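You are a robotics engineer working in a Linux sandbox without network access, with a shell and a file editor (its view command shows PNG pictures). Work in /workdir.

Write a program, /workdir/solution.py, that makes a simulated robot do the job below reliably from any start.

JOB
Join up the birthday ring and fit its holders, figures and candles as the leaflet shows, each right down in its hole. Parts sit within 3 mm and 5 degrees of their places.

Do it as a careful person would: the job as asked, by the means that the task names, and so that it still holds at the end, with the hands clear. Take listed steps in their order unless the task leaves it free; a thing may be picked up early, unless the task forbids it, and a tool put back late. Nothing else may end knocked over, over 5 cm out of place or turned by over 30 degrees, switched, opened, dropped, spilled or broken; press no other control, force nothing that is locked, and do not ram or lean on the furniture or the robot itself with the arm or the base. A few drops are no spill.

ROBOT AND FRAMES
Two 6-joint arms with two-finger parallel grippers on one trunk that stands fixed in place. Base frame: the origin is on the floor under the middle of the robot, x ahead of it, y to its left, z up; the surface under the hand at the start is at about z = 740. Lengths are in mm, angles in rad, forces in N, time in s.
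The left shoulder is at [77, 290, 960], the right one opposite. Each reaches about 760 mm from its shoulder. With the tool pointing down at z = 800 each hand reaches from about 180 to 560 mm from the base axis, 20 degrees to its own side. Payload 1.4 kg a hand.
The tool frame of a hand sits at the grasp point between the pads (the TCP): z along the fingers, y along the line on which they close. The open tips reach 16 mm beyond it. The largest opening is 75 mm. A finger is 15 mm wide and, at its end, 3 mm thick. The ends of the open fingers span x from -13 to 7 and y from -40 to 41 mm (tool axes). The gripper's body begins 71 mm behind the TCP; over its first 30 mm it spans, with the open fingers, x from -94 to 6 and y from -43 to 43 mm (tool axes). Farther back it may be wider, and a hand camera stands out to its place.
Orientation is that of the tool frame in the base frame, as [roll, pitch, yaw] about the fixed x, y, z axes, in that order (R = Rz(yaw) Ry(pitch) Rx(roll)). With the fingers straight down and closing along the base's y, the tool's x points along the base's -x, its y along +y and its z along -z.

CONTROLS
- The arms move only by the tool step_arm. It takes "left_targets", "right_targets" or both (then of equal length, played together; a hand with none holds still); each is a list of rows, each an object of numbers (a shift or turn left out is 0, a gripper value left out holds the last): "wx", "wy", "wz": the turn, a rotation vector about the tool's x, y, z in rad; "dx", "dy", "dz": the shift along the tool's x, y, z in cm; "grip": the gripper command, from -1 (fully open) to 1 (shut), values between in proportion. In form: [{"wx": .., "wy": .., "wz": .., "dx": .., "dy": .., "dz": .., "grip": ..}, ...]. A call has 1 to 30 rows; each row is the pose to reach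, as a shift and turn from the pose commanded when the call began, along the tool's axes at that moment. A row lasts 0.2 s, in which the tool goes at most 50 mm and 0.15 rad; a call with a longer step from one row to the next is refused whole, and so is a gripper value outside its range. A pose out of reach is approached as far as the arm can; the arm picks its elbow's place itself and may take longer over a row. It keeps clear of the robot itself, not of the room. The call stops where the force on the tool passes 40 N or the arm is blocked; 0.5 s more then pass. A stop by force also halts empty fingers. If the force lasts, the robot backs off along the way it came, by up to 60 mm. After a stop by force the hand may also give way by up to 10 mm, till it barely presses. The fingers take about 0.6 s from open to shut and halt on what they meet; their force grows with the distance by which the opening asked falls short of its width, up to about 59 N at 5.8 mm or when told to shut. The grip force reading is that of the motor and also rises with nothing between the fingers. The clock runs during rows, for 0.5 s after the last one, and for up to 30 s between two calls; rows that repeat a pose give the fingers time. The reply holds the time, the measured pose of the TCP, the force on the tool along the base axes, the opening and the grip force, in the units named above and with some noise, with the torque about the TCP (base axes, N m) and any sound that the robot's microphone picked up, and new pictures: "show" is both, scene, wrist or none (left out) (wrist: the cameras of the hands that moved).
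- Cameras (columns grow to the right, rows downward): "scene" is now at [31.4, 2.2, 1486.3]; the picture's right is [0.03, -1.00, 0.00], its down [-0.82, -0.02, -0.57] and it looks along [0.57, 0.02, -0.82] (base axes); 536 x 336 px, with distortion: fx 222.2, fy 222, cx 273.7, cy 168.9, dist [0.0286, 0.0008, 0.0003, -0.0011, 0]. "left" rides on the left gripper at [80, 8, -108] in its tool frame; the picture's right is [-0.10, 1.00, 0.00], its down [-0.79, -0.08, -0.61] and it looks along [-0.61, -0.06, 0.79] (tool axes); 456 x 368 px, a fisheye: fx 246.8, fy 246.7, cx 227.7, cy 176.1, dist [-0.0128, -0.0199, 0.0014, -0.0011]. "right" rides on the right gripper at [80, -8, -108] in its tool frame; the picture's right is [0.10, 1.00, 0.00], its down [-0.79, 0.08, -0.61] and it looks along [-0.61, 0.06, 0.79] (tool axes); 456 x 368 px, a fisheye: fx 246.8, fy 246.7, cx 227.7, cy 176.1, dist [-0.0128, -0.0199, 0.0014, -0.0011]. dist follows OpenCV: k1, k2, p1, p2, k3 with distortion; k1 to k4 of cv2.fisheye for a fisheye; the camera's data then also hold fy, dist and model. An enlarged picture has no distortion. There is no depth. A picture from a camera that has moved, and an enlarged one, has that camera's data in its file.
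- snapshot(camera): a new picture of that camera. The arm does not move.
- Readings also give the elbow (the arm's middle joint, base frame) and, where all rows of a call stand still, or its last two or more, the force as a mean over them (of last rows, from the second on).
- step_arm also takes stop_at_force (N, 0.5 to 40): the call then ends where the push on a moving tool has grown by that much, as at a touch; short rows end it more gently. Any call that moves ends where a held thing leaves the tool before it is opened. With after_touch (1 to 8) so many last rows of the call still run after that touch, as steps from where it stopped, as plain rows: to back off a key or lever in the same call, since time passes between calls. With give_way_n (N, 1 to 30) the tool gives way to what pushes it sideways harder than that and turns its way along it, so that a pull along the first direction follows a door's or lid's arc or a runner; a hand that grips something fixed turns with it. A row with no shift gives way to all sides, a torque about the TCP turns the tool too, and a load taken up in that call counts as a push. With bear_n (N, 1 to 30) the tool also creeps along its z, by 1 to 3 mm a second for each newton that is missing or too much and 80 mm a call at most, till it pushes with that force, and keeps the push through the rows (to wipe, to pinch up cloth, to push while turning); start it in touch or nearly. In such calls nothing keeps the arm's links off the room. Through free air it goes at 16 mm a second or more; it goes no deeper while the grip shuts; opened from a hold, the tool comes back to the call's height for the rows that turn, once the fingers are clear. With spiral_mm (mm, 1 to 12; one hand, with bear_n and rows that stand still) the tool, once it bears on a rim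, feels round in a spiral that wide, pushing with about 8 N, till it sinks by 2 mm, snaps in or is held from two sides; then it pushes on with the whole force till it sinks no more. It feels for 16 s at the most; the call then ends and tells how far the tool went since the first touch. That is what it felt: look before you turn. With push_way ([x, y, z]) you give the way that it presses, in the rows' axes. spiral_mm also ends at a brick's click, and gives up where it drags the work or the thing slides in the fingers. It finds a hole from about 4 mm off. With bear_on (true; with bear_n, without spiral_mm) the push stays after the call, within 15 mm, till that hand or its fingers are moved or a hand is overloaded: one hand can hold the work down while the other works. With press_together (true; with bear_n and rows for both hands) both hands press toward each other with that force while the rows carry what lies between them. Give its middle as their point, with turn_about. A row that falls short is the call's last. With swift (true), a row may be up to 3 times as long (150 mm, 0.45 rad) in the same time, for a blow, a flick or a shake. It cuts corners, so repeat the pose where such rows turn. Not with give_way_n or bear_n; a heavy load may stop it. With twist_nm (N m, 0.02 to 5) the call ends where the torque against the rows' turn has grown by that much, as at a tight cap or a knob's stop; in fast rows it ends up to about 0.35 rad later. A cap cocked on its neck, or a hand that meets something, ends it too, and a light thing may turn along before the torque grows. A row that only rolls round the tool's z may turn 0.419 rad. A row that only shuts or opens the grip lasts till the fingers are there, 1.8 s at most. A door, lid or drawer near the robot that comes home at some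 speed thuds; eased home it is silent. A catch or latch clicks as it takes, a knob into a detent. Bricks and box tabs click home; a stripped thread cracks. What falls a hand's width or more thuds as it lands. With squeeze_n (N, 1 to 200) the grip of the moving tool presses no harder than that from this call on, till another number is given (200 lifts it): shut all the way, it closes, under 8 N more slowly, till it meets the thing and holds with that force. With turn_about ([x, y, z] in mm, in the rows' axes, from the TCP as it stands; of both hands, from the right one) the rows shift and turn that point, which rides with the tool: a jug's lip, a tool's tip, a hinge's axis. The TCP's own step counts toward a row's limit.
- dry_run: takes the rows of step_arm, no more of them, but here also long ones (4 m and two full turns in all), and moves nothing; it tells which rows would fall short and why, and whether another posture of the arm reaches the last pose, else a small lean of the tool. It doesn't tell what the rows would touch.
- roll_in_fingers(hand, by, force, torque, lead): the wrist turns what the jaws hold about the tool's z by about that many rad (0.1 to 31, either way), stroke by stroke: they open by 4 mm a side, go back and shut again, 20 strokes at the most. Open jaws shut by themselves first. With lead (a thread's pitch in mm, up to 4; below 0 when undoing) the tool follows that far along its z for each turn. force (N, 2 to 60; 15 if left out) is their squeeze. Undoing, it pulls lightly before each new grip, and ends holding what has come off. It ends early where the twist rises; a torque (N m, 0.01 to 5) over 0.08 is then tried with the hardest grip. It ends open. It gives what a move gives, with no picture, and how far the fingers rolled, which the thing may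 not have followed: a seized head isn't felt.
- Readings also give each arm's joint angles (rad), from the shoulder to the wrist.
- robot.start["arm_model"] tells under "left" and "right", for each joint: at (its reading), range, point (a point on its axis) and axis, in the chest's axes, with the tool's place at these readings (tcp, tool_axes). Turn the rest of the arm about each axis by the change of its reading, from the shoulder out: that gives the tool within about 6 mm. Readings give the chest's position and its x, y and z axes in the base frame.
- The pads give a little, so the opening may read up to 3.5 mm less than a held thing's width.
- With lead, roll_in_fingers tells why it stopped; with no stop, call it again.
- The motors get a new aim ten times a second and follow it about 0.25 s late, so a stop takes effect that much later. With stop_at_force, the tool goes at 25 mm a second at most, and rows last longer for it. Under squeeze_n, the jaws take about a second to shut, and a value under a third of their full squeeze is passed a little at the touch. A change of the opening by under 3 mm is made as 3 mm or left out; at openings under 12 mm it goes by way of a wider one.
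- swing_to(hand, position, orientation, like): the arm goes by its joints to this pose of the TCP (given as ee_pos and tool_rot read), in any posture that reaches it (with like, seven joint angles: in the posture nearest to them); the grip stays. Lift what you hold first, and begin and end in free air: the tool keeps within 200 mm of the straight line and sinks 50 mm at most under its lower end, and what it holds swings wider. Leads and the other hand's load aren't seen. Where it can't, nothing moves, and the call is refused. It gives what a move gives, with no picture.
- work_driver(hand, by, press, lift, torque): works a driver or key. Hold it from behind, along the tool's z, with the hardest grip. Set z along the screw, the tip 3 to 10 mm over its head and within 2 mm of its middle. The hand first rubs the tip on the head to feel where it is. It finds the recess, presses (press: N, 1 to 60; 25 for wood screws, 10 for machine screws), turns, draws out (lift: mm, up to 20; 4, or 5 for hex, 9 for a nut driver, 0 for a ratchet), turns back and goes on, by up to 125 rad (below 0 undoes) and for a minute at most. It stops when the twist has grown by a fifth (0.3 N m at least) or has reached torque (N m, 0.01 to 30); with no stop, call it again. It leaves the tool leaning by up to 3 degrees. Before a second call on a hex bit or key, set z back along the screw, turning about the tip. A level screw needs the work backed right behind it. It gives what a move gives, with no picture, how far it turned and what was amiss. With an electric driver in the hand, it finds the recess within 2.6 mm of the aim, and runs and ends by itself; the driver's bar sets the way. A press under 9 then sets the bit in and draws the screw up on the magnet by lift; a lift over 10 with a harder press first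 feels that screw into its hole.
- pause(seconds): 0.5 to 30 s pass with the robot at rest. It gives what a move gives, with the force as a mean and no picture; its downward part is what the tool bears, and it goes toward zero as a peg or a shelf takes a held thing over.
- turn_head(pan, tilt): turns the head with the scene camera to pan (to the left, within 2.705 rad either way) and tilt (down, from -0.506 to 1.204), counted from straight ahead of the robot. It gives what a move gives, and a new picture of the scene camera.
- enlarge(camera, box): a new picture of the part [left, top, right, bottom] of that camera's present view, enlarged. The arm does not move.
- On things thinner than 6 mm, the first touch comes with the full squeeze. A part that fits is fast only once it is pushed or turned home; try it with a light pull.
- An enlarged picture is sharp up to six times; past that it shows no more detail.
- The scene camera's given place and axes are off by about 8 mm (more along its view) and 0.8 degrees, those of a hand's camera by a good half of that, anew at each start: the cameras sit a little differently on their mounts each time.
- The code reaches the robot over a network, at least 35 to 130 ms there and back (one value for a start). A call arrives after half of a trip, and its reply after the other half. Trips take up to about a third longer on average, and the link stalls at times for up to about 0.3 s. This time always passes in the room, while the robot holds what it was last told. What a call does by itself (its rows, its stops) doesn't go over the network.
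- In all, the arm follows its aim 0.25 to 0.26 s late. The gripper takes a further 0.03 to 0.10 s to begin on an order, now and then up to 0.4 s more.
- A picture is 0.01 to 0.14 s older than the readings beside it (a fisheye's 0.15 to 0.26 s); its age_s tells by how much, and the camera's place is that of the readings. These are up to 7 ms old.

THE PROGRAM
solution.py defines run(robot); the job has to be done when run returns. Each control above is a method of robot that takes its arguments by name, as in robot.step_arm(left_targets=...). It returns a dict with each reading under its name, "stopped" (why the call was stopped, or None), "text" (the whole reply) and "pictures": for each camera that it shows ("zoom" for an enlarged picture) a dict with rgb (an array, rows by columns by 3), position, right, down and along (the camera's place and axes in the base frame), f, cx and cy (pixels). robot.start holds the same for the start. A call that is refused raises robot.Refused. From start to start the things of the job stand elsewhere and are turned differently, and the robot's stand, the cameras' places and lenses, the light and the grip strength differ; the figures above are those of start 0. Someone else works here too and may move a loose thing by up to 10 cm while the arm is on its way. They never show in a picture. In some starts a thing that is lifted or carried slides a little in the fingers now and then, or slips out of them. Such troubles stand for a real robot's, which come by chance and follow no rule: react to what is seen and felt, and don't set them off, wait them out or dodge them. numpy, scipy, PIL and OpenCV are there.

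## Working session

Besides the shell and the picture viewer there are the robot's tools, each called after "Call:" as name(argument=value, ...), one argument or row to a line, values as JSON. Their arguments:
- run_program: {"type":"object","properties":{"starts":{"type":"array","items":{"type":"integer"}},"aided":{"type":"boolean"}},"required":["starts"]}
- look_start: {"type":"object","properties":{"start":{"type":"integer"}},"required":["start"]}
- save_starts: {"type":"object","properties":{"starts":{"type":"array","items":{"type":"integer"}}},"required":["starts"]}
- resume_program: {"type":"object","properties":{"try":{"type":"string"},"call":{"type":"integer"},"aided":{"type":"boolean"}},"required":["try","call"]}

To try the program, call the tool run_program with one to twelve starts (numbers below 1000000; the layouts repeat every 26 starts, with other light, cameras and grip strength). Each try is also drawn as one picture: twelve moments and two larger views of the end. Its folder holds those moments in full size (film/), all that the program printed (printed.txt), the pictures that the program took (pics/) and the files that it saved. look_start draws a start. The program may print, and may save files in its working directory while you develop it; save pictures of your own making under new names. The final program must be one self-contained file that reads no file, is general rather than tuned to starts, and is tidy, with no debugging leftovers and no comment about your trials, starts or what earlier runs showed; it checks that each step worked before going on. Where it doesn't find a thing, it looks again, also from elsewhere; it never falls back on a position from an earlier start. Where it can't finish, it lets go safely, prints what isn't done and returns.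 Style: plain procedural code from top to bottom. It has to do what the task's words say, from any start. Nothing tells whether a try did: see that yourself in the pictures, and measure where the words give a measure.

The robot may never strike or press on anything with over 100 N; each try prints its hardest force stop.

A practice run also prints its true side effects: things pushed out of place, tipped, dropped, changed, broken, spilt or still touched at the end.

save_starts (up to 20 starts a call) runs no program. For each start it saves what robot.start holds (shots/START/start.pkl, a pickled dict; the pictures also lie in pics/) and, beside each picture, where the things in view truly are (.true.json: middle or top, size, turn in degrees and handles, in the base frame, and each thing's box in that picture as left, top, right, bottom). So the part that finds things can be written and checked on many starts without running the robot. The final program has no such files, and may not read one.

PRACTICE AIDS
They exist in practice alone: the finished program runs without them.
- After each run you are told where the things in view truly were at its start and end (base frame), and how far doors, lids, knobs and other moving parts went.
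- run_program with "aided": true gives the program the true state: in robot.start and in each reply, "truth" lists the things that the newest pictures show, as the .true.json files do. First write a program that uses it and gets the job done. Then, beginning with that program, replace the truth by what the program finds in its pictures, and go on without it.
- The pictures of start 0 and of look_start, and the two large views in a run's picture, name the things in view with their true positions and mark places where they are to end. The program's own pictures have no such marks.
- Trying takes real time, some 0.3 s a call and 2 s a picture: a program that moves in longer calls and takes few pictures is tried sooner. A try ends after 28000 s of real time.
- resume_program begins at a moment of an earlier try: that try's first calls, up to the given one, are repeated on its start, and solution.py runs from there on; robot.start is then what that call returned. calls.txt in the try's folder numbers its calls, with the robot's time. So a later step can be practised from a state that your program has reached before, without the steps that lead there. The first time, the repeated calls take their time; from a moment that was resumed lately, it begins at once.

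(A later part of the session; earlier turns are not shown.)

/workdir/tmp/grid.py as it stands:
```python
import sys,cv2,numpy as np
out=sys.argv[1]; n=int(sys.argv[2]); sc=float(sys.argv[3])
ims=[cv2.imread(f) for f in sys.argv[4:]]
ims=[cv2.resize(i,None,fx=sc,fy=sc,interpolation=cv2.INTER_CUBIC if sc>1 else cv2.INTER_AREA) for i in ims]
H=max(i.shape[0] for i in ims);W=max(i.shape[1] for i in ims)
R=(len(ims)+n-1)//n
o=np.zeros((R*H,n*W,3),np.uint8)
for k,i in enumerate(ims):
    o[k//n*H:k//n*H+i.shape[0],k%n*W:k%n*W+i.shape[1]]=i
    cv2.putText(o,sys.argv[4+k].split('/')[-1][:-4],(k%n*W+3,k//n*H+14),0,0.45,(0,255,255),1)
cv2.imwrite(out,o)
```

Call:
run_program(
  starts=[14,15,16,17,18,19,20,21,22,23,24,25],
  aided=true,
)

```text
start 14: the program ran to its end; ended at 5 s after 9 calls; force stops 0; side effects: none; picture: runs/007_start14/film.png
truly, at the start (base frame, mm): blue ring piece middle [480.0, 205.0, 758.0], turned -90.0 degrees; orange ring piece middle [541.0, 559.0, 758.0], turned 53.0 degrees; pink ring piece middle [343.0, 507.0, 758.0], turned -60.0 degrees; candle holder middle [385.0, 15.0, 760.0], turned -90.0 degrees; birthday candle middle [535.0, 40.0, 792.0], turned -90.0 degrees; candle holder middle [427.0, -50.0, 760.0], turned -86.0 degrees; birthday candle middle [535.0, 0.0, 792.0], turned -90.0 degrees; candle holder middle [340.0, -204.0, 752.0], turned 2.0 degrees; birthday candle middle [535.0, -40.0, 792.0], turned -90.0 degrees; candle holder middle [317.0, 15.0, 760.0], turned -90.0 degrees; birthday candle middle [535.0, -80.0, 792.0], turned -90.0 degrees; candle holder middle [317.0, -60.0, 760.0], turned -90.0 degrees; birthday candle middle [535.0, -120.0, 792.0], turned -90.0 degrees; candle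 holder middle [317.0, -135.0, 760.0], turned -90.0 degrees; birthday candle middle [535.0, -160.0, 792.0], turned -90.0 degrees; toadstool figure middle [491.0, -104.0, 777.0], turned 78.0 degrees
truly, at the end (base frame, mm): blue ring piece middle [480.0, 205.0, 758.0], turned -90.0 degrees; orange ring piece middle [541.0, 559.0, 758.0], turned 53.0 degrees; pink ring piece middle [343.0, 507.0, 758.0], turned -60.0 degrees; candle holder middle [385.0, 15.0, 760.0], turned -90.0 degrees; birthday candle middle [535.0, 40.0, 792.0], turned -90.0 degrees; candle holder middle [427.0, -50.0, 760.0], turned -86.0 degrees; birthday candle middle [535.0, 0.0, 792.0], turned -90.0 degrees; candle holder middle [340.0, -204.0, 752.0], turned 2.0 degrees; birthday candle middle [535.0, -40.0, 792.0], turned -90.0 degrees; candle holder middle [317.0, 15.0, 760.0], turned -90.0 degrees; birthday candle middle [535.0, -80.0, 792.0], turned -90.0 degrees; candle holder middle [317.0, -60.0, 760.0], turned -90.0 degrees; birthday candle middle [535.0, -120.0, 792.0], turned -90.0 degrees; candle holder middle [317.0, -135.0, 760.0], turned -90.0 degrees; birthday candle middle [535.0, -160.0, 792.0], turned -90.0 degrees; toadstool figure middle [491.0, -104.0, 777.0], turned 78.0 degrees

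start 15: the program ran to its end; ended at 6 s after 9 calls; force stops 0; side effects: none; picture: runs/007_start15/film.png
truly, at the start (base frame, mm): blue ring piece middle [480.0, 205.0, 758.0], turned -90.0 degrees; orange ring piece middle [583.0, 526.0, 758.0], turned -176.0 degrees; pink ring piece middle [338.0, 502.0, 758.0], turned 136.0 degrees; candle holder middle [400.0, -14.0, 760.0], turned 70.0 degrees; birthday candle middle [535.0, 40.0, 792.0], turned -90.0 degrees; candle holder middle [385.0, -60.0, 760.0], turned -90.0 degrees; birthday candle middle [535.0, 0.0, 792.0], turned -90.0 degrees; candle holder middle [369.0, -175.0, 760.0], turned -106.0 degrees; birthday candle middle [535.0, -40.0, 792.0], turned -90.0 degrees; candle holder middle [317.0, 15.0, 760.0], turned -90.0 degrees; birthday candle middle [535.0, -80.0, 792.0], turned -90.0 degrees; candle holder middle [338.0, -48.0, 760.0], turned -179.0 degrees; birthday candle middle [535.0, -120.0, 792.0], turned -90.0 degrees; candle holder middle [328.0, -115.0, 760.0], turned -69.0 degrees; birthday candle middle [535.0, -160.0, 792.0], turned -90.0 degrees; toadstool figure middle [493.0, -45.0, 777.0], turned 96.0 degrees
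truly, at the end (base frame, mm): blue ring piece middle [480.0, 205.0, 758.0], turned -90.0 degrees; orange ring piece middle [583.0, 526.0, 758.0], turned -176.0 degrees; pink ring piece middle [338.0, 502.0, 758.0], turned 136.0 degrees; candle holder middle [400.0, -14.0, 760.0], turned 70.0 degrees; birthday candle middle [535.0, 40.0, 792.0], turned -90.0 degrees; candle holder middle [385.0, -60.0, 760.0], turned -90.0 degrees; birthday candle middle [535.0, 0.0, 792.0], turned -90.0 degrees; candle holder middle [369.0, -175.0, 760.0], turned -106.0 degrees; birthday candle middle [535.0, -40.0, 792.0], turned -90.0 degrees; candle holder middle [317.0, 15.0, 760.0], turned -90.0 degrees; birthday candle middle [535.0, -80.0, 792.0], turned -90.0 degrees; candle holder middle [338.0, -48.0, 760.0], turned -179.0 degrees; birthday candle middle [535.0, -120.0, 792.0], turned -90.0 degrees; candle holder middle [328.0, -115.0, 760.0], turned -69.0 degrees; birthday candle middle [535.0, -160.0, 792.0], turned -90.0 degrees; toadstool figure middle [493.0, -45.0, 777.0], turned 96.0 degrees

start 16: the program ran to its end; ended at 6 s after 9 calls; force stops 0; side effects: none; picture: runs/007_start16/film.png
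truly, at the start (base frame, mm): blue ring piece middle [451.0, 203.0, 758.0], turned 1.0 degrees; orange ring piece middle [516.0, 658.0, 758.0], turned -60.0 degrees; pink ring piece middle [356.0, 644.0, 758.0], turned -89.0 degrees; candle holder middle [335.0, 115.0, 760.0], turned -90.0 degrees; birthday candle middle [485.0, 140.0, 792.0], turned -90.0 degrees; candle holder middle [350.0, 47.0, 760.0], turned -37.0 degrees; birthday candle middle [485.0, 100.0, 792.0], turned -90.0 degrees; candle holder middle [304.0, -101.0, 752.0], turned -1.0 degrees; birthday candle middle [485.0, 60.0, 792.0], turned -90.0 degrees; candle holder middle [285.0, 101.0, 760.0], turned -139.0 degrees; birthday candle middle [485.0, 20.0, 792.0], turned -90.0 degrees; candle holder middle [267.0, 40.0, 760.0], turned -90.0 degrees; birthday candle middle [485.0, -20.0, 792.0], turned -90.0 degrees; candle holder middle [267.0, -35.0, 760.0], turned -90.0 degrees; birthday candle middle [485.0, -60.0, 792.0], turned -90.0 degrees; toadstool figure middle [410.0, 40.0, 777.0], turned -90.0 degrees
truly, at the end (base frame, mm): blue ring piece middle [451.0, 203.0, 758.0], turned 1.0 degrees; orange ring piece middle [516.0, 658.0, 758.0], turned -60.0 degrees; pink ring piece middle [356.0, 644.0, 758.0], turned -89.0 degrees; candle holder middle [335.0, 115.0, 760.0], turned -90.0 degrees; birthday candle middle [485.0, 140.0, 792.0], turned -90.0 degrees; candle holder middle [350.0, 47.0, 760.0], turned -37.0 degrees; birthday candle middle [485.0, 100.0, 792.0], turned -90.0 degrees; candle holder middle [304.0, -101.0, 752.0], turned -1.0 degrees; birthday candle middle [485.0, 60.0, 792.0], turned -90.0 degrees; candle holder middle [285.0, 101.0, 760.0], turned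 -139.0 degrees; birthday candle middle [485.0, 20.0, 792.0], turned -90.0 degrees; candle holder middle [267.0, 40.0, 760.0], turned -90.0 degrees; birthday candle middle [485.0, -20.0, 792.0], turned -90.0 degrees; candle holder middle [267.0, -35.0, 760.0], turned -90.0 degrees; birthday candle middle [485.0, -60.0, 792.0], turned -90.0 degrees; toadstool figure middle [410.0, 40.0, 777.0], turned -90.0 degrees

start 17: the program ran to its end; ended at 5 s after 9 calls; force stops 0; side effects: none; picture: runs/007_start17/film.png
truly, at the start (base frame, mm): blue ring piece middle [480.0, 155.0, 758.0], turned -90.0 degrees; orange ring piece middle [556.0, 456.0, 758.0], turned 95.0 degrees; pink ring piece middle [380.0, 420.0, 758.0], turned -90.0 degrees; candle holder middle [385.0, -35.0, 760.0], turned -90.0 degrees; birthday candle middle [535.0, -10.0, 792.0], turned -90.0 degrees; candle holder middle [402.0, -90.0, 760.0], turned 123.0 degrees; birthday candle middle [535.0, -50.0, 792.0], turned -90.0 degrees; candle holder middle [363.0, -164.0, 760.0], turned -2.0 degrees; birthday candle middle [535.0, -90.0, 792.0], turned -90.0 degrees; candle holder middle [314.0, -59.0, 760.0], turned -134.0 degrees; birthday candle middle [535.0, -130.0, 792.0], turned -90.0 degrees; candle holder middle [317.0, -110.0, 760.0], turned -90.0 degrees; birthday candle middle [535.0, -170.0, 792.0], turned -90.0 degrees; candle holder middle [336.0, -215.0, 760.0], turned 49.0 degrees; birthday candle middle [535.0, -210.0, 792.0], turned -90.0 degrees; toadstool figure middle [460.0, -110.0, 777.0], turned -90.0 degrees
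truly, at the end (base frame, mm): blue ring piece middle [480.0, 155.0, 758.0], turned -90.0 degrees; orange ring piece middle [556.0, 456.0, 758.0], turned 95.0 degrees; pink ring piece middle [380.0, 420.0, 758.0], turned -90.0 degrees; candle holder middle [385.0, -35.0, 760.0], turned -90.0 degrees; birthday candle middle [535.0, -10.0, 792.0], turned -90.0 degrees; candle holder middle [402.0, -90.0, 760.0], turned 123.0 degrees; birthday candle middle [535.0, -50.0, 792.0], turned -90.0 degrees; candle holder middle [363.0, -164.0, 760.0], turned -2.0 degrees; birthday candle middle [535.0, -90.0, 792.0], turned -90.0 degrees; candle holder middle [314.0, -59.0, 760.0], turned -134.0 degrees; birthday candle middle [535.0, -130.0, 792.0], turned -90.0 degrees; candle holder middle [317.0, -110.0, 760.0], turned -90.0 degrees; birthday candle middle [535.0, -170.0, 792.0], turned -90.0 degrees; candle holder middle [336.0, -215.0, 760.0], turned 49.0 degrees; birthday candle middle [535.0, -210.0, 792.0], turned -90.0 degrees; toadstool figure middle [460.0, -110.0, 777.0], turned -90.0 degrees

start 18: the program ran to its end; ended at 5 s after 9 calls; force stops 0; side effects: none; picture: runs/007_start18/film.png
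truly, at the start (base frame, mm): blue ring piece middle [430.0, 255.0, 758.0], turned -90.0 degrees; orange ring piece middle [506.0, 600.0, 758.0], turned 65.0 degrees; pink ring piece middle [323.0, 562.0, 758.0], turned 95.0 degrees; candle holder middle [335.0, 65.0, 760.0], turned -90.0 degrees; birthday candle middle [485.0, 90.0, 792.0], turned -90.0 degrees; candle holder middle [335.0, -47.0, 760.0], turned 75.0 degrees; birthday candle middle [485.0, 50.0, 792.0], turned -90.0 degrees; candle holder middle [336.0, -111.0, 760.0], turned 92.0 degrees; birthday candle middle [485.0, 10.0, 792.0], turned -90.0 degrees; candle holder middle [267.0, 65.0, 760.0], turned -90.0 degrees; birthday candle middle [485.0, -30.0, 792.0], turned -90.0 degrees; candle holder middle [255.0, -4.0, 760.0], turned 170.0 degrees; birthday candle middle [485.0, -70.0, 792.0], turned -90.0 degrees; candle holder middle [267.0, -152.0, 752.0], turned 5.0 degrees; birthday candle middle [485.0, -110.0, 792.0], turned -90.0 degrees; toadstool figure middle [410.0, -10.0, 777.0], turned -90.0 degrees
truly, at the end (base frame, mm): blue ring piece middle [430.0, 255.0, 758.0], turned -90.0 degrees; orange ring piece middle [506.0, 600.0, 758.0], turned 65.0 degrees; pink ring piece middle [323.0, 562.0, 758.0], turned 95.0 degrees; candle holder middle [335.0, 65.0, 760.0], turned -90.0 degrees; birthday candle middle [485.0, 90.0, 792.0], turned -90.0 degrees; candle holder middle [335.0, -47.0, 760.0], turned 75.0 degrees; birthday candle middle [485.0, 50.0, 792.0], turned -90.0 degrees; candle holder middle [336.0, -111.0, 760.0], turned 92.0 degrees; birthday candle middle [485.0, 10.0, 792.0], turned -90.0 degrees; candle holder middle [267.0, 65.0, 760.0], turned -90.0 degrees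; birthday candle middle [485.0, -30.0, 792.0], turned -90.0 degrees; candle holder middle [255.0, -4.0, 760.0], turned 170.0 degrees; birthday candle middle [485.0, -70.0, 792.0], turned -90.0 degrees; candle holder middle [267.0, -152.0, 752.0], turned 5.0 degrees; birthday candle middle [485.0, -110.0, 792.0], turned -90.0 degrees; toadstool figure middle [410.0, -10.0, 777.0], turned -90.0 degrees

start 19: the program ran to its end; ended at 5 s after 9 calls; force stops 0; side effects: none; picture: runs/007_start19/film.png
truly, at the start (base frame, mm): blue ring piece middle [480.0, 155.0, 758.0], turned -90.0 degrees; orange ring piece middle [520.0, 420.0, 758.0], turned -90.0 degrees; pink ring piece middle [317.0, 503.0, 758.0], turned -129.0 degrees; candle holder middle [381.0, -44.0, 760.0], turned 161.0 degrees; birthday candle middle [535.0, -10.0, 792.0], turned -90.0 degrees; candle holder middle [371.0, -96.0, 760.0], turned 25.0 degrees; birthday candle middle [535.0, -50.0, 792.0], turned -90.0 degrees; candle holder middle [385.0, -185.0, 760.0], turned -90.0 degrees; birthday candle middle [535.0, -90.0, 792.0], turned -90.0 degrees; candle holder middle [307.0, -54.0, 760.0], turned -60.0 degrees; birthday candle middle [535.0, -130.0, 792.0], turned -90.0 degrees; candle holder middle [306.0, -150.0, 760.0], turned 27.0 degrees; birthday candle middle [535.0, -170.0, 792.0], turned -90.0 degrees; candle holder middle [345.0, -229.0, 760.0], turned 177.0 degrees; birthday candle middle [535.0, -210.0, 792.0], turned -90.0 degrees; toadstool figure middle [460.0, -110.0, 777.0], turned -90.0 degrees
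truly, at the end (base frame, mm): blue ring piece middle [480.0, 155.0, 758.0], turned -90.0 degrees; orange ring piece middle [520.0, 420.0, 758.0], turned -90.0 degrees; pink ring piece middle [317.0, 503.0, 758.0], turned -129.0 degrees; candle holder middle [381.0, -44.0, 760.0], turned 161.0 degrees; birthday candle middle [535.0, -10.0, 792.0], turned -90.0 degrees; candle holder middle [371.0, -96.0, 760.0], turned 25.0 degrees; birthday candle middle [535.0, -50.0, 792.0], turned -90.0 degrees; candle holder middle [385.0, -185.0, 760.0], turned -90.0 degrees; birthday candle middle [535.0, -90.0, 792.0], turned -90.0 degrees; candle holder middle [307.0, -54.0, 760.0], turned -60.0 degrees; birthday candle middle [535.0, -130.0, 792.0], turned -90.0 degrees; candle holder middle [306.0, -150.0, 760.0], turned 27.0 degrees; birthday candle middle [535.0, -170.0, 792.0], turned -90.0 degrees; candle holder middle [345.0, -229.0, 760.0], turned 177.0 degrees; birthday candle middle [535.0, -210.0, 792.0], turned -90.0 degrees; toadstool figure middle [460.0, -110.0, 777.0], turned -90.0 degrees

start 20: the program ran to its end; ended at 6 s after 9 calls; force stops 0; side effects: none; picture: runs/007_start20/film.png
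truly, at the start (base frame, mm): blue ring piece middle [430.0, 255.0, 758.0], turned -90.0 degrees; orange ring piece middle [525.0, 596.0, 758.0], turned 99.0 degrees; pink ring piece middle [286.0, 580.0, 758.0], turned 146.0 degrees; candle holder middle [335.0, 65.0, 760.0], turned -90.0 degrees; birthday candle middle [485.0, 90.0, 792.0], turned -90.0 degrees; candle holder middle [362.0, -14.0, 760.0], turned 1.0 degrees; birthday candle middle [485.0, 50.0, 792.0], turned -90.0 degrees; candle holder middle [353.0, -81.0, 760.0], turned -177.0 degrees; birthday candle middle [485.0, 10.0, 792.0], turned -90.0 degrees; candle holder middle [267.0, 65.0, 760.0], turned -90.0 degrees; birthday candle middle [485.0, -30.0, 792.0], turned -90.0 degrees; candle holder middle [287.0, -34.0, 760.0], turned -61.0 degrees; birthday candle middle [485.0, -70.0, 792.0], turned -90.0 degrees; candle holder middle [286.0, -108.0, 760.0], turned -98.0 degrees; birthday candle middle [485.0, -110.0, 792.0], turned -90.0 degrees; toadstool figure middle [410.0, -10.0, 777.0], turned -90.0 degrees
truly, at the end (base frame, mm): blue ring piece middle [430.0, 255.0, 758.0], turned -90.0 degrees; orange ring piece middle [525.0, 596.0, 758.0], turned 99.0 degrees; pink ring piece middle [286.0, 580.0, 758.0], turned 146.0 degrees; candle holder middle [335.0, 65.0, 760.0], turned -90.0 degrees; birthday candle middle [485.0, 90.0, 792.0], turned -90.0 degrees; candle holder middle [362.0, -14.0, 760.0], turned 1.0 degrees; birthday candle middle [485.0, 50.0, 792.0], turned -90.0 degrees; candle holder middle [353.0, -81.0, 760.0], turned -177.0 degrees; birthday candle middle [485.0, 10.0, 792.0], turned -90.0 degrees; candle holder middle [267.0, 65.0, 760.0], turned -90.0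 degrees; birthday candle middle [485.0, -30.0, 792.0], turned -90.0 degrees; candle holder middle [287.0, -34.0, 760.0], turned -61.0 degrees; birthday candle middle [485.0, -70.0, 792.0], turned -90.0 degrees; candle holder middle [286.0, -108.0, 760.0], turned -98.0 degrees; birthday candle middle [485.0, -110.0, 792.0], turned -90.0 degrees; toadstool figure middle [410.0, -10.0, 777.0], turned -90.0 degrees

start 21: the program ran to its end; ended at 4 s after 9 calls; force stops 0; side effects: none; picture: runs/007_start21/film.png
truly, at the start (base frame, mm): blue ring piece middle [430.0, 255.0, 758.0], turned -90.0 degrees; orange ring piece middle [523.0, 595.0, 758.0], turned 157.0 degrees; pink ring piece middle [330.0, 621.0, 758.0], turned 81.0 degrees; candle holder middle [319.0, 39.0, 760.0], turned 100.0 degrees; birthday candle middle [485.0, 90.0, 792.0], turned -90.0 degrees; candle holder middle [324.0, -42.0, 760.0], turned 109.0 degrees; birthday candle middle [485.0, 50.0, 792.0], turned -90.0 degrees; candle holder middle [331.0, -131.0, 760.0], turned -57.0 degrees; birthday candle middle [485.0, 10.0, 792.0], turned -90.0 degrees; candle holder middle [267.0, 65.0, 760.0], turned -90.0 degrees; birthday candle middle [485.0, -30.0, 792.0], turned -90.0 degrees; candle holder middle [257.0, 13.0, 760.0], turned -124.0 degrees; birthday candle middle [485.0, -70.0, 792.0], turned -90.0 degrees; candle holder middle [264.0, -155.0, 752.0], turned 15.0 degrees; birthday candle middle [485.0, -110.0, 792.0], turned -90.0 degrees; toadstool figure middle [410.0, -10.0, 777.0], turned -90.0 degrees
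truly, at the end (base frame, mm): blue ring piece middle [430.0, 255.0, 758.0], turned -90.0 degrees; orange ring piece middle [523.0, 595.0, 758.0], turned 157.0 degrees; pink ring piece middle [330.0, 621.0, 758.0], turned 81.0 degrees; candle holder middle [319.0, 39.0, 760.0], turned 100.0 degrees; birthday candle middle [485.0, 90.0, 792.0], turned -90.0 degrees; candle holder middle [324.0, -42.0, 760.0], turned 109.0 degrees; birthday candle middle [485.0, 50.0, 792.0], turned -90.0 degrees; candle holder middle [331.0, -131.0, 760.0], turned -57.0 degrees; birthday candle middle [485.0, 10.0, 792.0], turned -90.0 degrees; candle holder middle [267.0, 65.0, 760.0], turned -90.0 degrees; birthday candle middle [485.0, -30.0, 792.0], turned -90.0 degrees; candle holder middle [257.0, 13.0, 760.0], turned -124.0 degrees; birthday candle middle [485.0, -70.0, 792.0], turned -90.0 degrees; candle holder middle [264.0, -155.0, 752.0], turned 15.0 degrees; birthday candle middle [485.0, -110.0, 792.0], turned -90.0 degrees; toadstool figure middle [410.0, -10.0, 777.0], turned -90.0 degrees

start 22: the program ran to its end; ended at 5 s after 9 calls; force stops 0; side effects: none; picture: runs/007_start22/film.png
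truly, at the start (base frame, mm): blue ring piece middle [430.0, 255.0, 758.0], turned -90.0 degrees; orange ring piece middle [482.0, 562.0, 758.0], turned 109.0 degrees; pink ring piece middle [292.0, 549.0, 758.0], turned -36.0 degrees; candle holder middle [336.0, 47.0, 760.0], turned -162.0 degrees; birthday candle middle [485.0, 90.0, 792.0], turned -90.0 degrees; candle holder middle [322.0, -28.0, 760.0], turned 83.0 degrees; birthday candle middle [485.0, 50.0, 792.0], turned -90.0 degrees; candle holder middle [367.0, -101.0, 760.0], turned -141.0 degrees; birthday candle middle [485.0, 10.0, 792.0], turned -90.0 degrees; candle holder middle [265.0, 37.0, 760.0], turned 83.0 degrees; birthday candle middle [485.0, -30.0, 792.0], turned -90.0 degrees; candle holder middle [267.0, -10.0, 760.0], turned -90.0 degrees; birthday candle middle [485.0, -70.0, 792.0], turned -90.0 degrees; candle holder middle [267.0, -85.0, 760.0], turned -90.0 degrees; birthday candle middle [485.0, -110.0, 792.0], turned -90.0 degrees; toadstool figure middle [410.0, -10.0, 777.0], turned -90.0 degrees
truly, at the end (base frame, mm): blue ring piece middle [430.0, 255.0, 758.0], turned -90.0 degrees; orange ring piece middle [482.0, 562.0, 758.0], turned 109.0 degrees; pink ring piece middle [292.0, 549.0, 758.0], turned -36.0 degrees; candle holder middle [336.0, 47.0, 760.0], turned -162.0 degrees; birthday candle middle [485.0, 90.0, 792.0], turned -90.0 degrees; candle holder middle [322.0, -28.0, 760.0], turned 83.0 degrees; birthday candle middle [485.0, 50.0, 792.0], turned -90.0 degrees; candle holder middle [367.0, -101.0, 760.0], turned -141.0 degrees; birthday candle middle [485.0, 10.0, 792.0], turned -90.0 degrees; candle holder middle [265.0, 37.0, 760.0], turned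 83.0 degrees; birthday candle middle [485.0, -30.0, 792.0], turned -90.0 degrees; candle holder middle [267.0, -10.0, 760.0], turned -90.0 degrees; birthday candle middle [485.0, -70.0, 792.0], turned -90.0 degrees; candle holder middle [267.0, -85.0, 760.0], turned -90.0 degrees; birthday candle middle [485.0, -110.0, 792.0], turned -90.0 degrees; toadstool figure middle [410.0, -10.0, 777.0], turned -90.0 degrees

start 23: the program ran to its end; ended at 5 s after 9 calls; force stops 0; side effects: none; picture: runs/007_start23/film.png
truly, at the start (base frame, mm): blue ring piece middle [480.0, 155.0, 758.0], turned -90.0 degrees; orange ring piece middle [562.0, 477.0, 758.0], turned -75.0 degrees; pink ring piece middle [372.0, 458.0, 758.0], turned 111.0 degrees; candle holder middle [385.0, -35.0, 760.0], turned -90.0 degrees; birthday candle middle [535.0, -10.0, 792.0], turned -90.0 degrees; candle holder middle [406.0, -84.0, 760.0], turned -81.0 degrees; birthday candle middle [535.0, -50.0, 792.0], turned -90.0 degrees; candle holder middle [391.0, -175.0, 760.0], turned 57.0 degrees; birthday candle middle [535.0, -90.0, 792.0], turned -90.0 degrees; candle holder middle [322.0, -50.0, 760.0], turned 131.0 degrees; birthday candle middle [535.0, -130.0, 792.0], turned -90.0 degrees; candle holder middle [336.0, -125.0, 760.0], turned -85.0 degrees; birthday candle middle [535.0, -170.0, 792.0], turned -90.0 degrees; candle holder middle [336.0, -207.0, 760.0], turned 20.0 degrees; birthday candle middle [535.0, -210.0, 792.0], turned -90.0 degrees; toadstool figure middle [460.0, -110.0, 777.0], turned -90.0 degrees
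truly, at the end (base frame, mm): blue ring piece middle [480.0, 155.0, 758.0], turned -90.0 degrees; orange ring piece middle [562.0, 477.0, 758.0], turned -75.0 degrees; pink ring piece middle [372.0, 458.0, 758.0], turned 111.0 degrees; candle holder middle [385.0, -35.0, 760.0], turned -90.0 degrees; birthday candle middle [535.0, -10.0, 792.0], turned -90.0 degrees; candle holder middle [406.0, -84.0, 760.0], turned -81.0 degrees; birthday candle middle [535.0, -50.0, 792.0], turned -90.0 degrees; candle holder middle [391.0, -175.0, 760.0], turned 57.0 degrees; birthday candle middle [535.0, -90.0, 792.0], turned -90.0 degrees; candle holder middle [322.0, -50.0, 760.0], turned 131.0 degrees; birthday candle middle [535.0, -130.0, 792.0], turned -90.0 degrees; candle holder middle [336.0, -125.0, 760.0], turned -85.0 degrees; birthday candle middle [535.0, -170.0, 792.0], turned -90.0 degrees; candle holder middle [336.0, -207.0, 760.0], turned 20.0 degrees; birthday candle middle [535.0, -210.0, 792.0], turned -90.0 degrees; toadstool figure middle [460.0, -110.0, 777.0], turned -90.0 degrees

start 24: the program ran to its end; ended at 5 s after 9 calls; force stops 0; side effects: none; picture: runs/007_start24/film.png
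truly, at the start (base frame, mm): blue ring piece middle [480.0, 305.0, 758.0], turned -90.0 degrees; orange ring piece middle [577.0, 640.0, 758.0], turned 85.0 degrees; pink ring piece middle [345.0, 643.0, 758.0], turned 82.0 degrees; candle holder middle [370.0, 91.0, 760.0], turned -120.0 degrees; birthday candle middle [535.0, 140.0, 792.0], turned -90.0 degrees; candle holder middle [374.0, 18.0, 760.0], turned 63.0 degrees; birthday candle middle [535.0, 100.0, 792.0], turned -90.0 degrees; candle holder middle [407.0, -33.0, 760.0], turned 100.0 degrees; birthday candle middle [535.0, 60.0, 792.0], turned -90.0 degrees; candle holder middle [317.0, 115.0, 760.0], turned -90.0 degrees; birthday candle middle [535.0, 20.0, 792.0], turned -90.0 degrees; candle holder middle [317.0, 40.0, 760.0], turned -90.0 degrees; birthday candle middle [535.0, -20.0, 792.0], turned -90.0 degrees; candle holder middle [330.0, -83.0, 760.0], turned -17.0 degrees; birthday candle middle [535.0, -60.0, 792.0], turned -90.0 degrees; toadstool figure middle [460.0, 40.0, 777.0], turned -90.0 degrees
truly, at the end (base frame, mm): blue ring piece middle [480.0, 305.0, 758.0], turned -90.0 degrees; orange ring piece middle [577.0, 640.0, 758.0], turned 85.0 degrees; pink ring piece middle [345.0, 643.0, 758.0], turned 82.0 degrees; candle holder middle [370.0, 91.0, 760.0], turned -120.0 degrees; birthday candle middle [535.0, 140.0, 792.0], turned -90.0 degrees; candle holder middle [374.0, 18.0, 760.0], turned 63.0 degrees; birthday candle middle [535.0, 100.0, 792.0], turned -90.0 degrees; candle holder middle [407.0, -33.0, 760.0], turned 100.0 degrees; birthday candle middle [535.0, 60.0, 792.0], turned -90.0 degrees; candle holder middle [317.0, 115.0, 760.0], turned -90.0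 degrees; birthday candle middle [535.0, 20.0, 792.0], turned -90.0 degrees; candle holder middle [317.0, 40.0, 760.0], turned -90.0 degrees; birthday candle middle [535.0, -20.0, 792.0], turned -90.0 degrees; candle holder middle [330.0, -83.0, 760.0], turned -17.0 degrees; birthday candle middle [535.0, -60.0, 792.0], turned -90.0 degrees; toadstool figure middle [460.0, 40.0, 777.0], turned -90.0 degrees

start 25: the program ran to its end; ended at 5 s after 9 calls; force stops 0; side effects: none; picture: runs/007_start25/film.png
truly, at the start (base frame, mm): blue ring piece middle [480.0, 205.0, 758.0], turned -90.0 degrees; orange ring piece middle [525.0, 517.0, 758.0], turned 98.0 degrees; pink ring piece middle [346.0, 543.0, 758.0], turned 137.0 degrees; candle holder middle [385.0, 15.0, 760.0], turned -90.0 degrees; birthday candle middle [535.0, 40.0, 792.0], turned -90.0 degrees; candle holder middle [385.0, -60.0, 760.0], turned -90.0 degrees; birthday candle middle [535.0, 0.0, 792.0], turned -90.0 degrees; candle holder middle [364.0, -194.0, 752.0], turned -71.0 degrees; birthday candle middle [535.0, -40.0, 792.0], turned -90.0 degrees; candle holder middle [331.0, 1.0, 760.0], turned -176.0 degrees; birthday candle middle [535.0, -80.0, 792.0], turned -90.0 degrees; candle holder middle [337.0, -50.0, 760.0], turned 68.0 degrees; birthday candle middle [535.0, -120.0, 792.0], turned -90.0 degrees; candle holder middle [317.0, -135.0, 760.0], turned -90.0 degrees; birthday candle middle [535.0, -160.0, 792.0], turned -90.0 degrees; toadstool figure middle [460.0, -60.0, 777.0], turned -90.0 degrees
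truly, at the end (base frame, mm): blue ring piece middle [480.0, 205.0, 758.0], turned -90.0 degrees; orange ring piece middle [525.0, 517.0, 758.0], turned 98.0 degrees; pink ring piece middle [346.0, 543.0, 758.0], turned 137.0 degrees; candle holder middle [385.0, 15.0, 760.0], turned -90.0 degrees; birthday candle middle [535.0, 40.0, 792.0], turned -90.0 degrees; candle holder middle [385.0, -60.0, 760.0], turned -90.0 degrees; birthday candle middle [535.0, 0.0, 792.0], turned -90.0 degrees; candle holder middle [364.0, -194.0, 752.0], turned -71.0 degrees; birthday candle middle [535.0, -40.0, 792.0], turned -90.0 degrees; candle holder middle [331.0, 1.0, 760.0], turned -176.0 degrees; birthday candle middle [535.0, -80.0, 792.0], turned -90.0 degrees; candle holder middle [337.0, -50.0, 760.0], turned 68.0 degrees; birthday candle middle [535.0, -120.0, 792.0], turned -90.0 degrees; candle holder middle [317.0, -135.0, 760.0], turned -90.0 degrees; birthday candle middle [535.0, -160.0, 792.0], turned -90.0 degrees; toadstool figure middle [460.0, -60.0, 777.0], turned -90.0 degrees
```

```bash
cd /workdir; cat > tmp/g2.py <<'E'
import sys,cv2,glob,numpy as np
def sheet(idx,out,n,sc,crop=None):
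    ims=[]
    for s in range(26):
        d=sorted(glob.glob(f'runs/00[567]_start{s}'))[-1]
        im=cv2.imread(f'{d}/pics/{idx}.png')
        if crop: im=im[crop[1]:crop[3],crop[0]:crop[2]]
        im=cv2.resize(im,None,fx=sc,fy=sc,interpolation=cv2.INTER_AREA)
        cv2.putText(im,str(s),(3,16),0,0.6,(0,255,255),2); ims.append(im)
    H=max(i.shape[0] for i in ims);W=max(i.shape[1] for i in ims)
    R=(len(ims)+n-1)//n
    o=np.zeros((R*H,n*W,3),np.uint8)
    for k,i in enumerate(ims): o[k//n*H:k//n*H+i.shape[0],k%n*W:k%n*W+i.shape[1]]=i
    cv2.imwrite(out,o)
sheet('005_zoom','tmp/a.png',5,0.8,(80,0,500,330))
sheet('004_zoom','tmp/b.png',7,0.55,(40,0,500,330))
sheet('006_zoom','tmp/c.png',7,0.5,(20,0,480,330))
E
python3 tmp/g2.py
```

```text
(no output)
```

View /workdir/tmp/a.png

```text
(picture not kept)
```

View /workdir/tmp/b.png

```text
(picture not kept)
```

View /workdir/tmp/c.png

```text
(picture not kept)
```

```bash
cd /workdir
cat > tmp/kin.py <<'E'
import pickle,numpy as np
np.set_printoptions(precision=2,suppress=True,linewidth=160)
from scipy.spatial.transform import Rotation as Rot
for s in (0,1,7):
  d=pickle.load(open(f'shots/{s}/start.pkl','rb'))
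  for h in ('left','right'):
    m=d['arm_model'][h]
    P=np.array(m['point']);A=np.array(m['axis']);q=np.array(m['at'])
    tcp=np.array(m['tcp']);R=np.array(m['tool_axes']).T
    # bring to zero
    for i in range(6,-1,-1):
        if i==2: continue
        r=Rot.from_rotvec(-A[i]/np.linalg.norm(A[i])*q[i]).as_matrix()
        for j in range(i+1,7):
            P[j]=P[i]+r@(P[j]-P[i]);A[j]=r@A[j]
        tcp=P[i]+r@(tcp-P[i]);R=r@R
    if s==0: print(h);print(np.hstack([P,A]));print(R)
    print(tcp, [ (c,round(p['f'],1),p['rgb'].shape) for c,p in d['pictures'].items()])
for s in range(26):
  d=pickle.load(open(f'shots/{s}/start.pkl','rb'))
  o=[]
  for h in ('left','right'):
    p=d['pictures'][h];R=Rot.from_euler('xyz',d[h+'_tool_rot']).as_matrix()
    o+=[round(p['f']),R.T@(p['position']-d[h+'_ee_pos']),R.T@p['along']]
  print(s,round(d['pictures']['scene']['f']),d['pictures']['scene']['rgb'].shape,p['rgb'].shape,p['model'],*o, d['chest position'])
E
python3 tmp/kin.py
```

```text
left
[[ 60.   300.   -40.9    0.     0.    -1.  ]
 [ 80.06 299.97   0.    -0.     1.     0.  ]
 [ 80.06 299.97   0.     0.     0.     0.  ]
 [ 80.   299.96 263.95  -0.     1.     0.  ]
 [ 20.03 299.97 508.98  -0.     1.     0.  ]
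 [-19.52 300.   582.96  -1.    -0.     0.  ]
 [ 20.07 264.67 582.95  -0.     1.    -0.  ]]
[[ 1.  0.  0.]
 [ 0.  0. -1.]
 [-0.  1.  0.]]
[ 64.01 133.75 582.96] [('scene', 222.2, (336, 536, 3)), ('right', 246.8, (368, 456, 3)), ('left', 246.8, (368, 456, 3))]
right
[[  60.   -300.    -40.9     0.      0.      1.  ]
 [  79.97 -299.99    0.      0.      1.      0.  ]
 [  79.97 -299.99    0.      0.      0.      0.  ]
 [  79.99 -299.99  263.99    0.      1.      0.  ]
 [  19.98 -299.97  509.03    0.      1.      0.  ]
 [ -19.46 -300.03  582.97    1.     -0.      0.  ]
 [  20.01 -264.66  582.91    0.      1.     -0.  ]]
[[ 1. -0.  0.]
 [-0. -0.  1.]
 [ 0. -1. -0.]]
[  64.03 -133.69  582.9 ] [('scene', 222.2, (336, 536, 3)), ('right', 246.8, (368, 456, 3)), ('left', 246.8, (368, 456, 3))]
[ 64.05 133.75 583.12] [('scene', 271.8, (336, 536, 3)), ('right', 246.8, (368, 456, 3)), ('left', 246.8, (368, 456, 3))]
[  63.98 -133.73  582.92] [('scene', 271.8, (336, 536, 3)), ('right', 246.8, (368, 456, 3)), ('left', 246.8, (368, 456, 3))]
[ 63.93 133.77 582.94] [('scene', 234.3, (336, 536, 3)), ('right', 246.8, (368, 456, 3)), ('left', 246.8, (368, 456, 3))]
[  64.15 -133.71  583.07] [('scene', 234.3, (336, 536, 3)), ('right', 246.8, (368, 456, 3)), ('left', 246.8, (368, 456, 3))]
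0 222 (336, 536, 3) (368, 456, 3) fisheye 247 [  81.61    9.04 -106.78] [-0.61 -0.06  0.79] 247 [  79.35   -7.2  -108.54] [-0.61  0.06  0.79] [-0.1, 0.1, 960.0]
1 272 (336, 536, 3) (368, 456, 3) fisheye 247 [  81.24    8.3  -107.26] [-0.61 -0.06  0.79] 247 [  79.16   -7.46 -108.36] [-0.61  0.06  0.79] [-0.2, -0.1, 960.0]
2 267 (336, 536, 3) (368, 456, 3) fisheye 247 [  78.78    6.62 -106.61] [-0.61 -0.06  0.79] 247 [  80.4    -8.05 -108.29] [-0.61  0.06  0.79] [0.1, -0.2, 960.1]
3 245 (336, 536, 3) (368, 456, 3) fisheye 247 [  81.49    8.74 -106.93] [-0.61 -0.06  0.79] 247 [  79.04   -7.28 -108.68] [-0.61  0.06  0.79] [0.0, 0.1, 960.1]
4 206 (336, 536, 3) (368, 456, 3) fisheye 247 [  81.3     8.25 -106.62] [-0.61 -0.06  0.79] 247 [  79.6    -7.1  -108.17] [-0.61  0.06  0.79] [-0.1, -0.1, 960.0]
5 239 (336, 536, 3) (368, 456, 3) fisheye 247 [  78.73    6.8  -107.  ] [-0.61 -0.06  0.79] 247 [  80.16   -7.85 -108.04] [-0.61  0.06  0.79] [0.1, -0.0, 959.9]
6 208 (336, 536, 3) (368, 456, 3) fisheye 247 [  81.85    7.33 -107.17] [-0.61 -0.06  0.79] 247 [  80.07   -7.23 -108.27] [-0.61  0.06  0.79] [-0.1, 0.0, 960.0]
7 234 (336, 536, 3) (368, 456, 3) fisheye 247 [  80.62    8.95 -106.98] [-0.61 -0.06  0.79] 247 [  79.13   -7.77 -108.49] [-0.61  0.06  0.79] [0.1, -0.1, 960.2]
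8 222 (336, 536, 3) (368, 456, 3) fisheye 247 [  78.19    8.94 -106.76] [-0.61 -0.06  0.79] 247 [  80.     -8.54 -108.54] [-0.61  0.06  0.79] [0.2, -0.1, 959.9]
9 202 (336, 536, 3) (368, 456, 3) fisheye 247 [  78.48    8.71 -107.21] [-0.61 -0.06  0.79] 247 [  79.79   -8.38 -108.14] [-0.61  0.06  0.79] [0.1, -0.1, 959.9]
10 252 (336, 536, 3) (368, 456, 3) fisheye 247 [  78.7     7.12 -107.37] [-0.61 -0.06  0.79] 247 [  79.97   -7.9  -108.17] [-0.61  0.06  0.79] [0.1, 0.2, 960.2]
11 250 (336, 536, 3) (368, 456, 3) fisheye 247 [  80.58    9.75 -106.71] [-0.61 -0.06  0.79] 247 [  79.05   -8.16 -108.24] [-0.61  0.06  0.79] [-0.1, -0.1, 960.1]
12 217 (336, 536, 3) (368, 456, 3) fisheye 247 [  78.14    6.78 -106.87] [-0.61 -0.06  0.79] 247 [  80.57   -8.04 -108.5 ] [-0.61  0.06  0.79] [-0.1, 0.0, 960.1]
13 240 (336, 536, 3) (368, 456, 3) fisheye 247 [  78.57    8.13 -107.27] [-0.61 -0.06  0.79] 247 [  80.09   -8.36 -108.07] [-0.61  0.06  0.79] [0.2, -0.1, 960.1]
14 201 (336, 536, 3) (368, 456, 3) fisheye 247 [  79.25    6.2  -106.92] [-0.61 -0.06  0.79] 247 [  80.06   -7.73 -108.35] [-0.61  0.06  0.79] [-0.3, 0.0, 960.1]
15 254 (336, 536, 3) (368, 456, 3) fisheye 247 [  79.48    9.44 -106.93] [-0.61 -0.06  0.79] 247 [  79.54   -8.25 -108.23] [-0.61  0.06  0.79] [-0.0, 0.2, 959.9]
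16 199 (336, 536, 3) (368, 456, 3) fisheye 247 [  81.47    7.89 -107.15] [-0.61 -0.06  0.79] 247 [  79.51   -7.33 -107.98] [-0.61  0.06  0.79] [-0.1, 0.1, 960.1]
17 264 (336, 536, 3) (368, 456, 3) fisheye 247 [  79.46    9.21 -107.43] [-0.61 -0.06  0.79] 247 [  79.36   -7.91 -108.16] [-0.61  0.06  0.79] [-0.0, -0.2, 959.9]
18 248 (336, 536, 3) (368, 456, 3) fisheye 247 [  79.94    8.91 -107.33] [-0.61 -0.06  0.79] 247 [  79.07   -8.   -108.33] [-0.61  0.06  0.79] [0.0, 0.1, 960.1]
19 223 (336, 536, 3) (368, 456, 3) fisheye 247 [  80.12    9.64 -106.85] [-0.61 -0.06  0.79] 247 [  79.48   -8.05 -108.12] [-0.61  0.06  0.79] [-0.0, -0.0, 959.9]
20 203 (336, 536, 3) (368, 456, 3) fisheye 247 [  78.1     6.52 -106.69] [-0.61 -0.06  0.79] 247 [  80.52   -8.22 -108.39] [-0.61  0.06  0.79] [0.2, 0.1, 960.0]
21 260 (336, 536, 3) (368, 456, 3) fisheye 247 [  78.63    7.76 -107.21] [-0.61 -0.06  0.79] 247 [  79.71   -8.04 -108.01] [-0.61  0.06  0.79] [0.2, -0.1, 959.9]
22 266 (336, 536, 3) (368, 456, 3) fisheye 247 [  78.64    6.73 -107.22] [-0.61 -0.06  0.79] 247 [  80.52   -7.92 -108.35] [-0.61  0.06  0.79] [0.1, 0.0, 960.0]
23 254 (336, 536, 3) (368, 456, 3) fisheye 247 [  79.6     6.65 -106.45] [-0.61 -0.06  0.79] 247 [  80.2    -7.45 -108.19] [-0.61  0.06  0.79] [-0.1, -0.0, 959.9]
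24 198 (336, 536, 3) (368, 456, 3) fisheye 247 [  77.86    8.52 -106.87] [-0.61 -0.06  0.79] 247 [  79.85   -8.39 -108.35] [-0.61  0.06  0.79] [-0.1, -0.1, 959.9]
25 267 (336, 536, 3) (368, 456, 3) fisheye 247 [  80.65    7.51 -104.7 ] [-0.61 -0.06  0.79] 247 [  80.39   -7.99 -108.24] [-0.61  0.06  0.79] [0.1, 0.0, 959.8]
```

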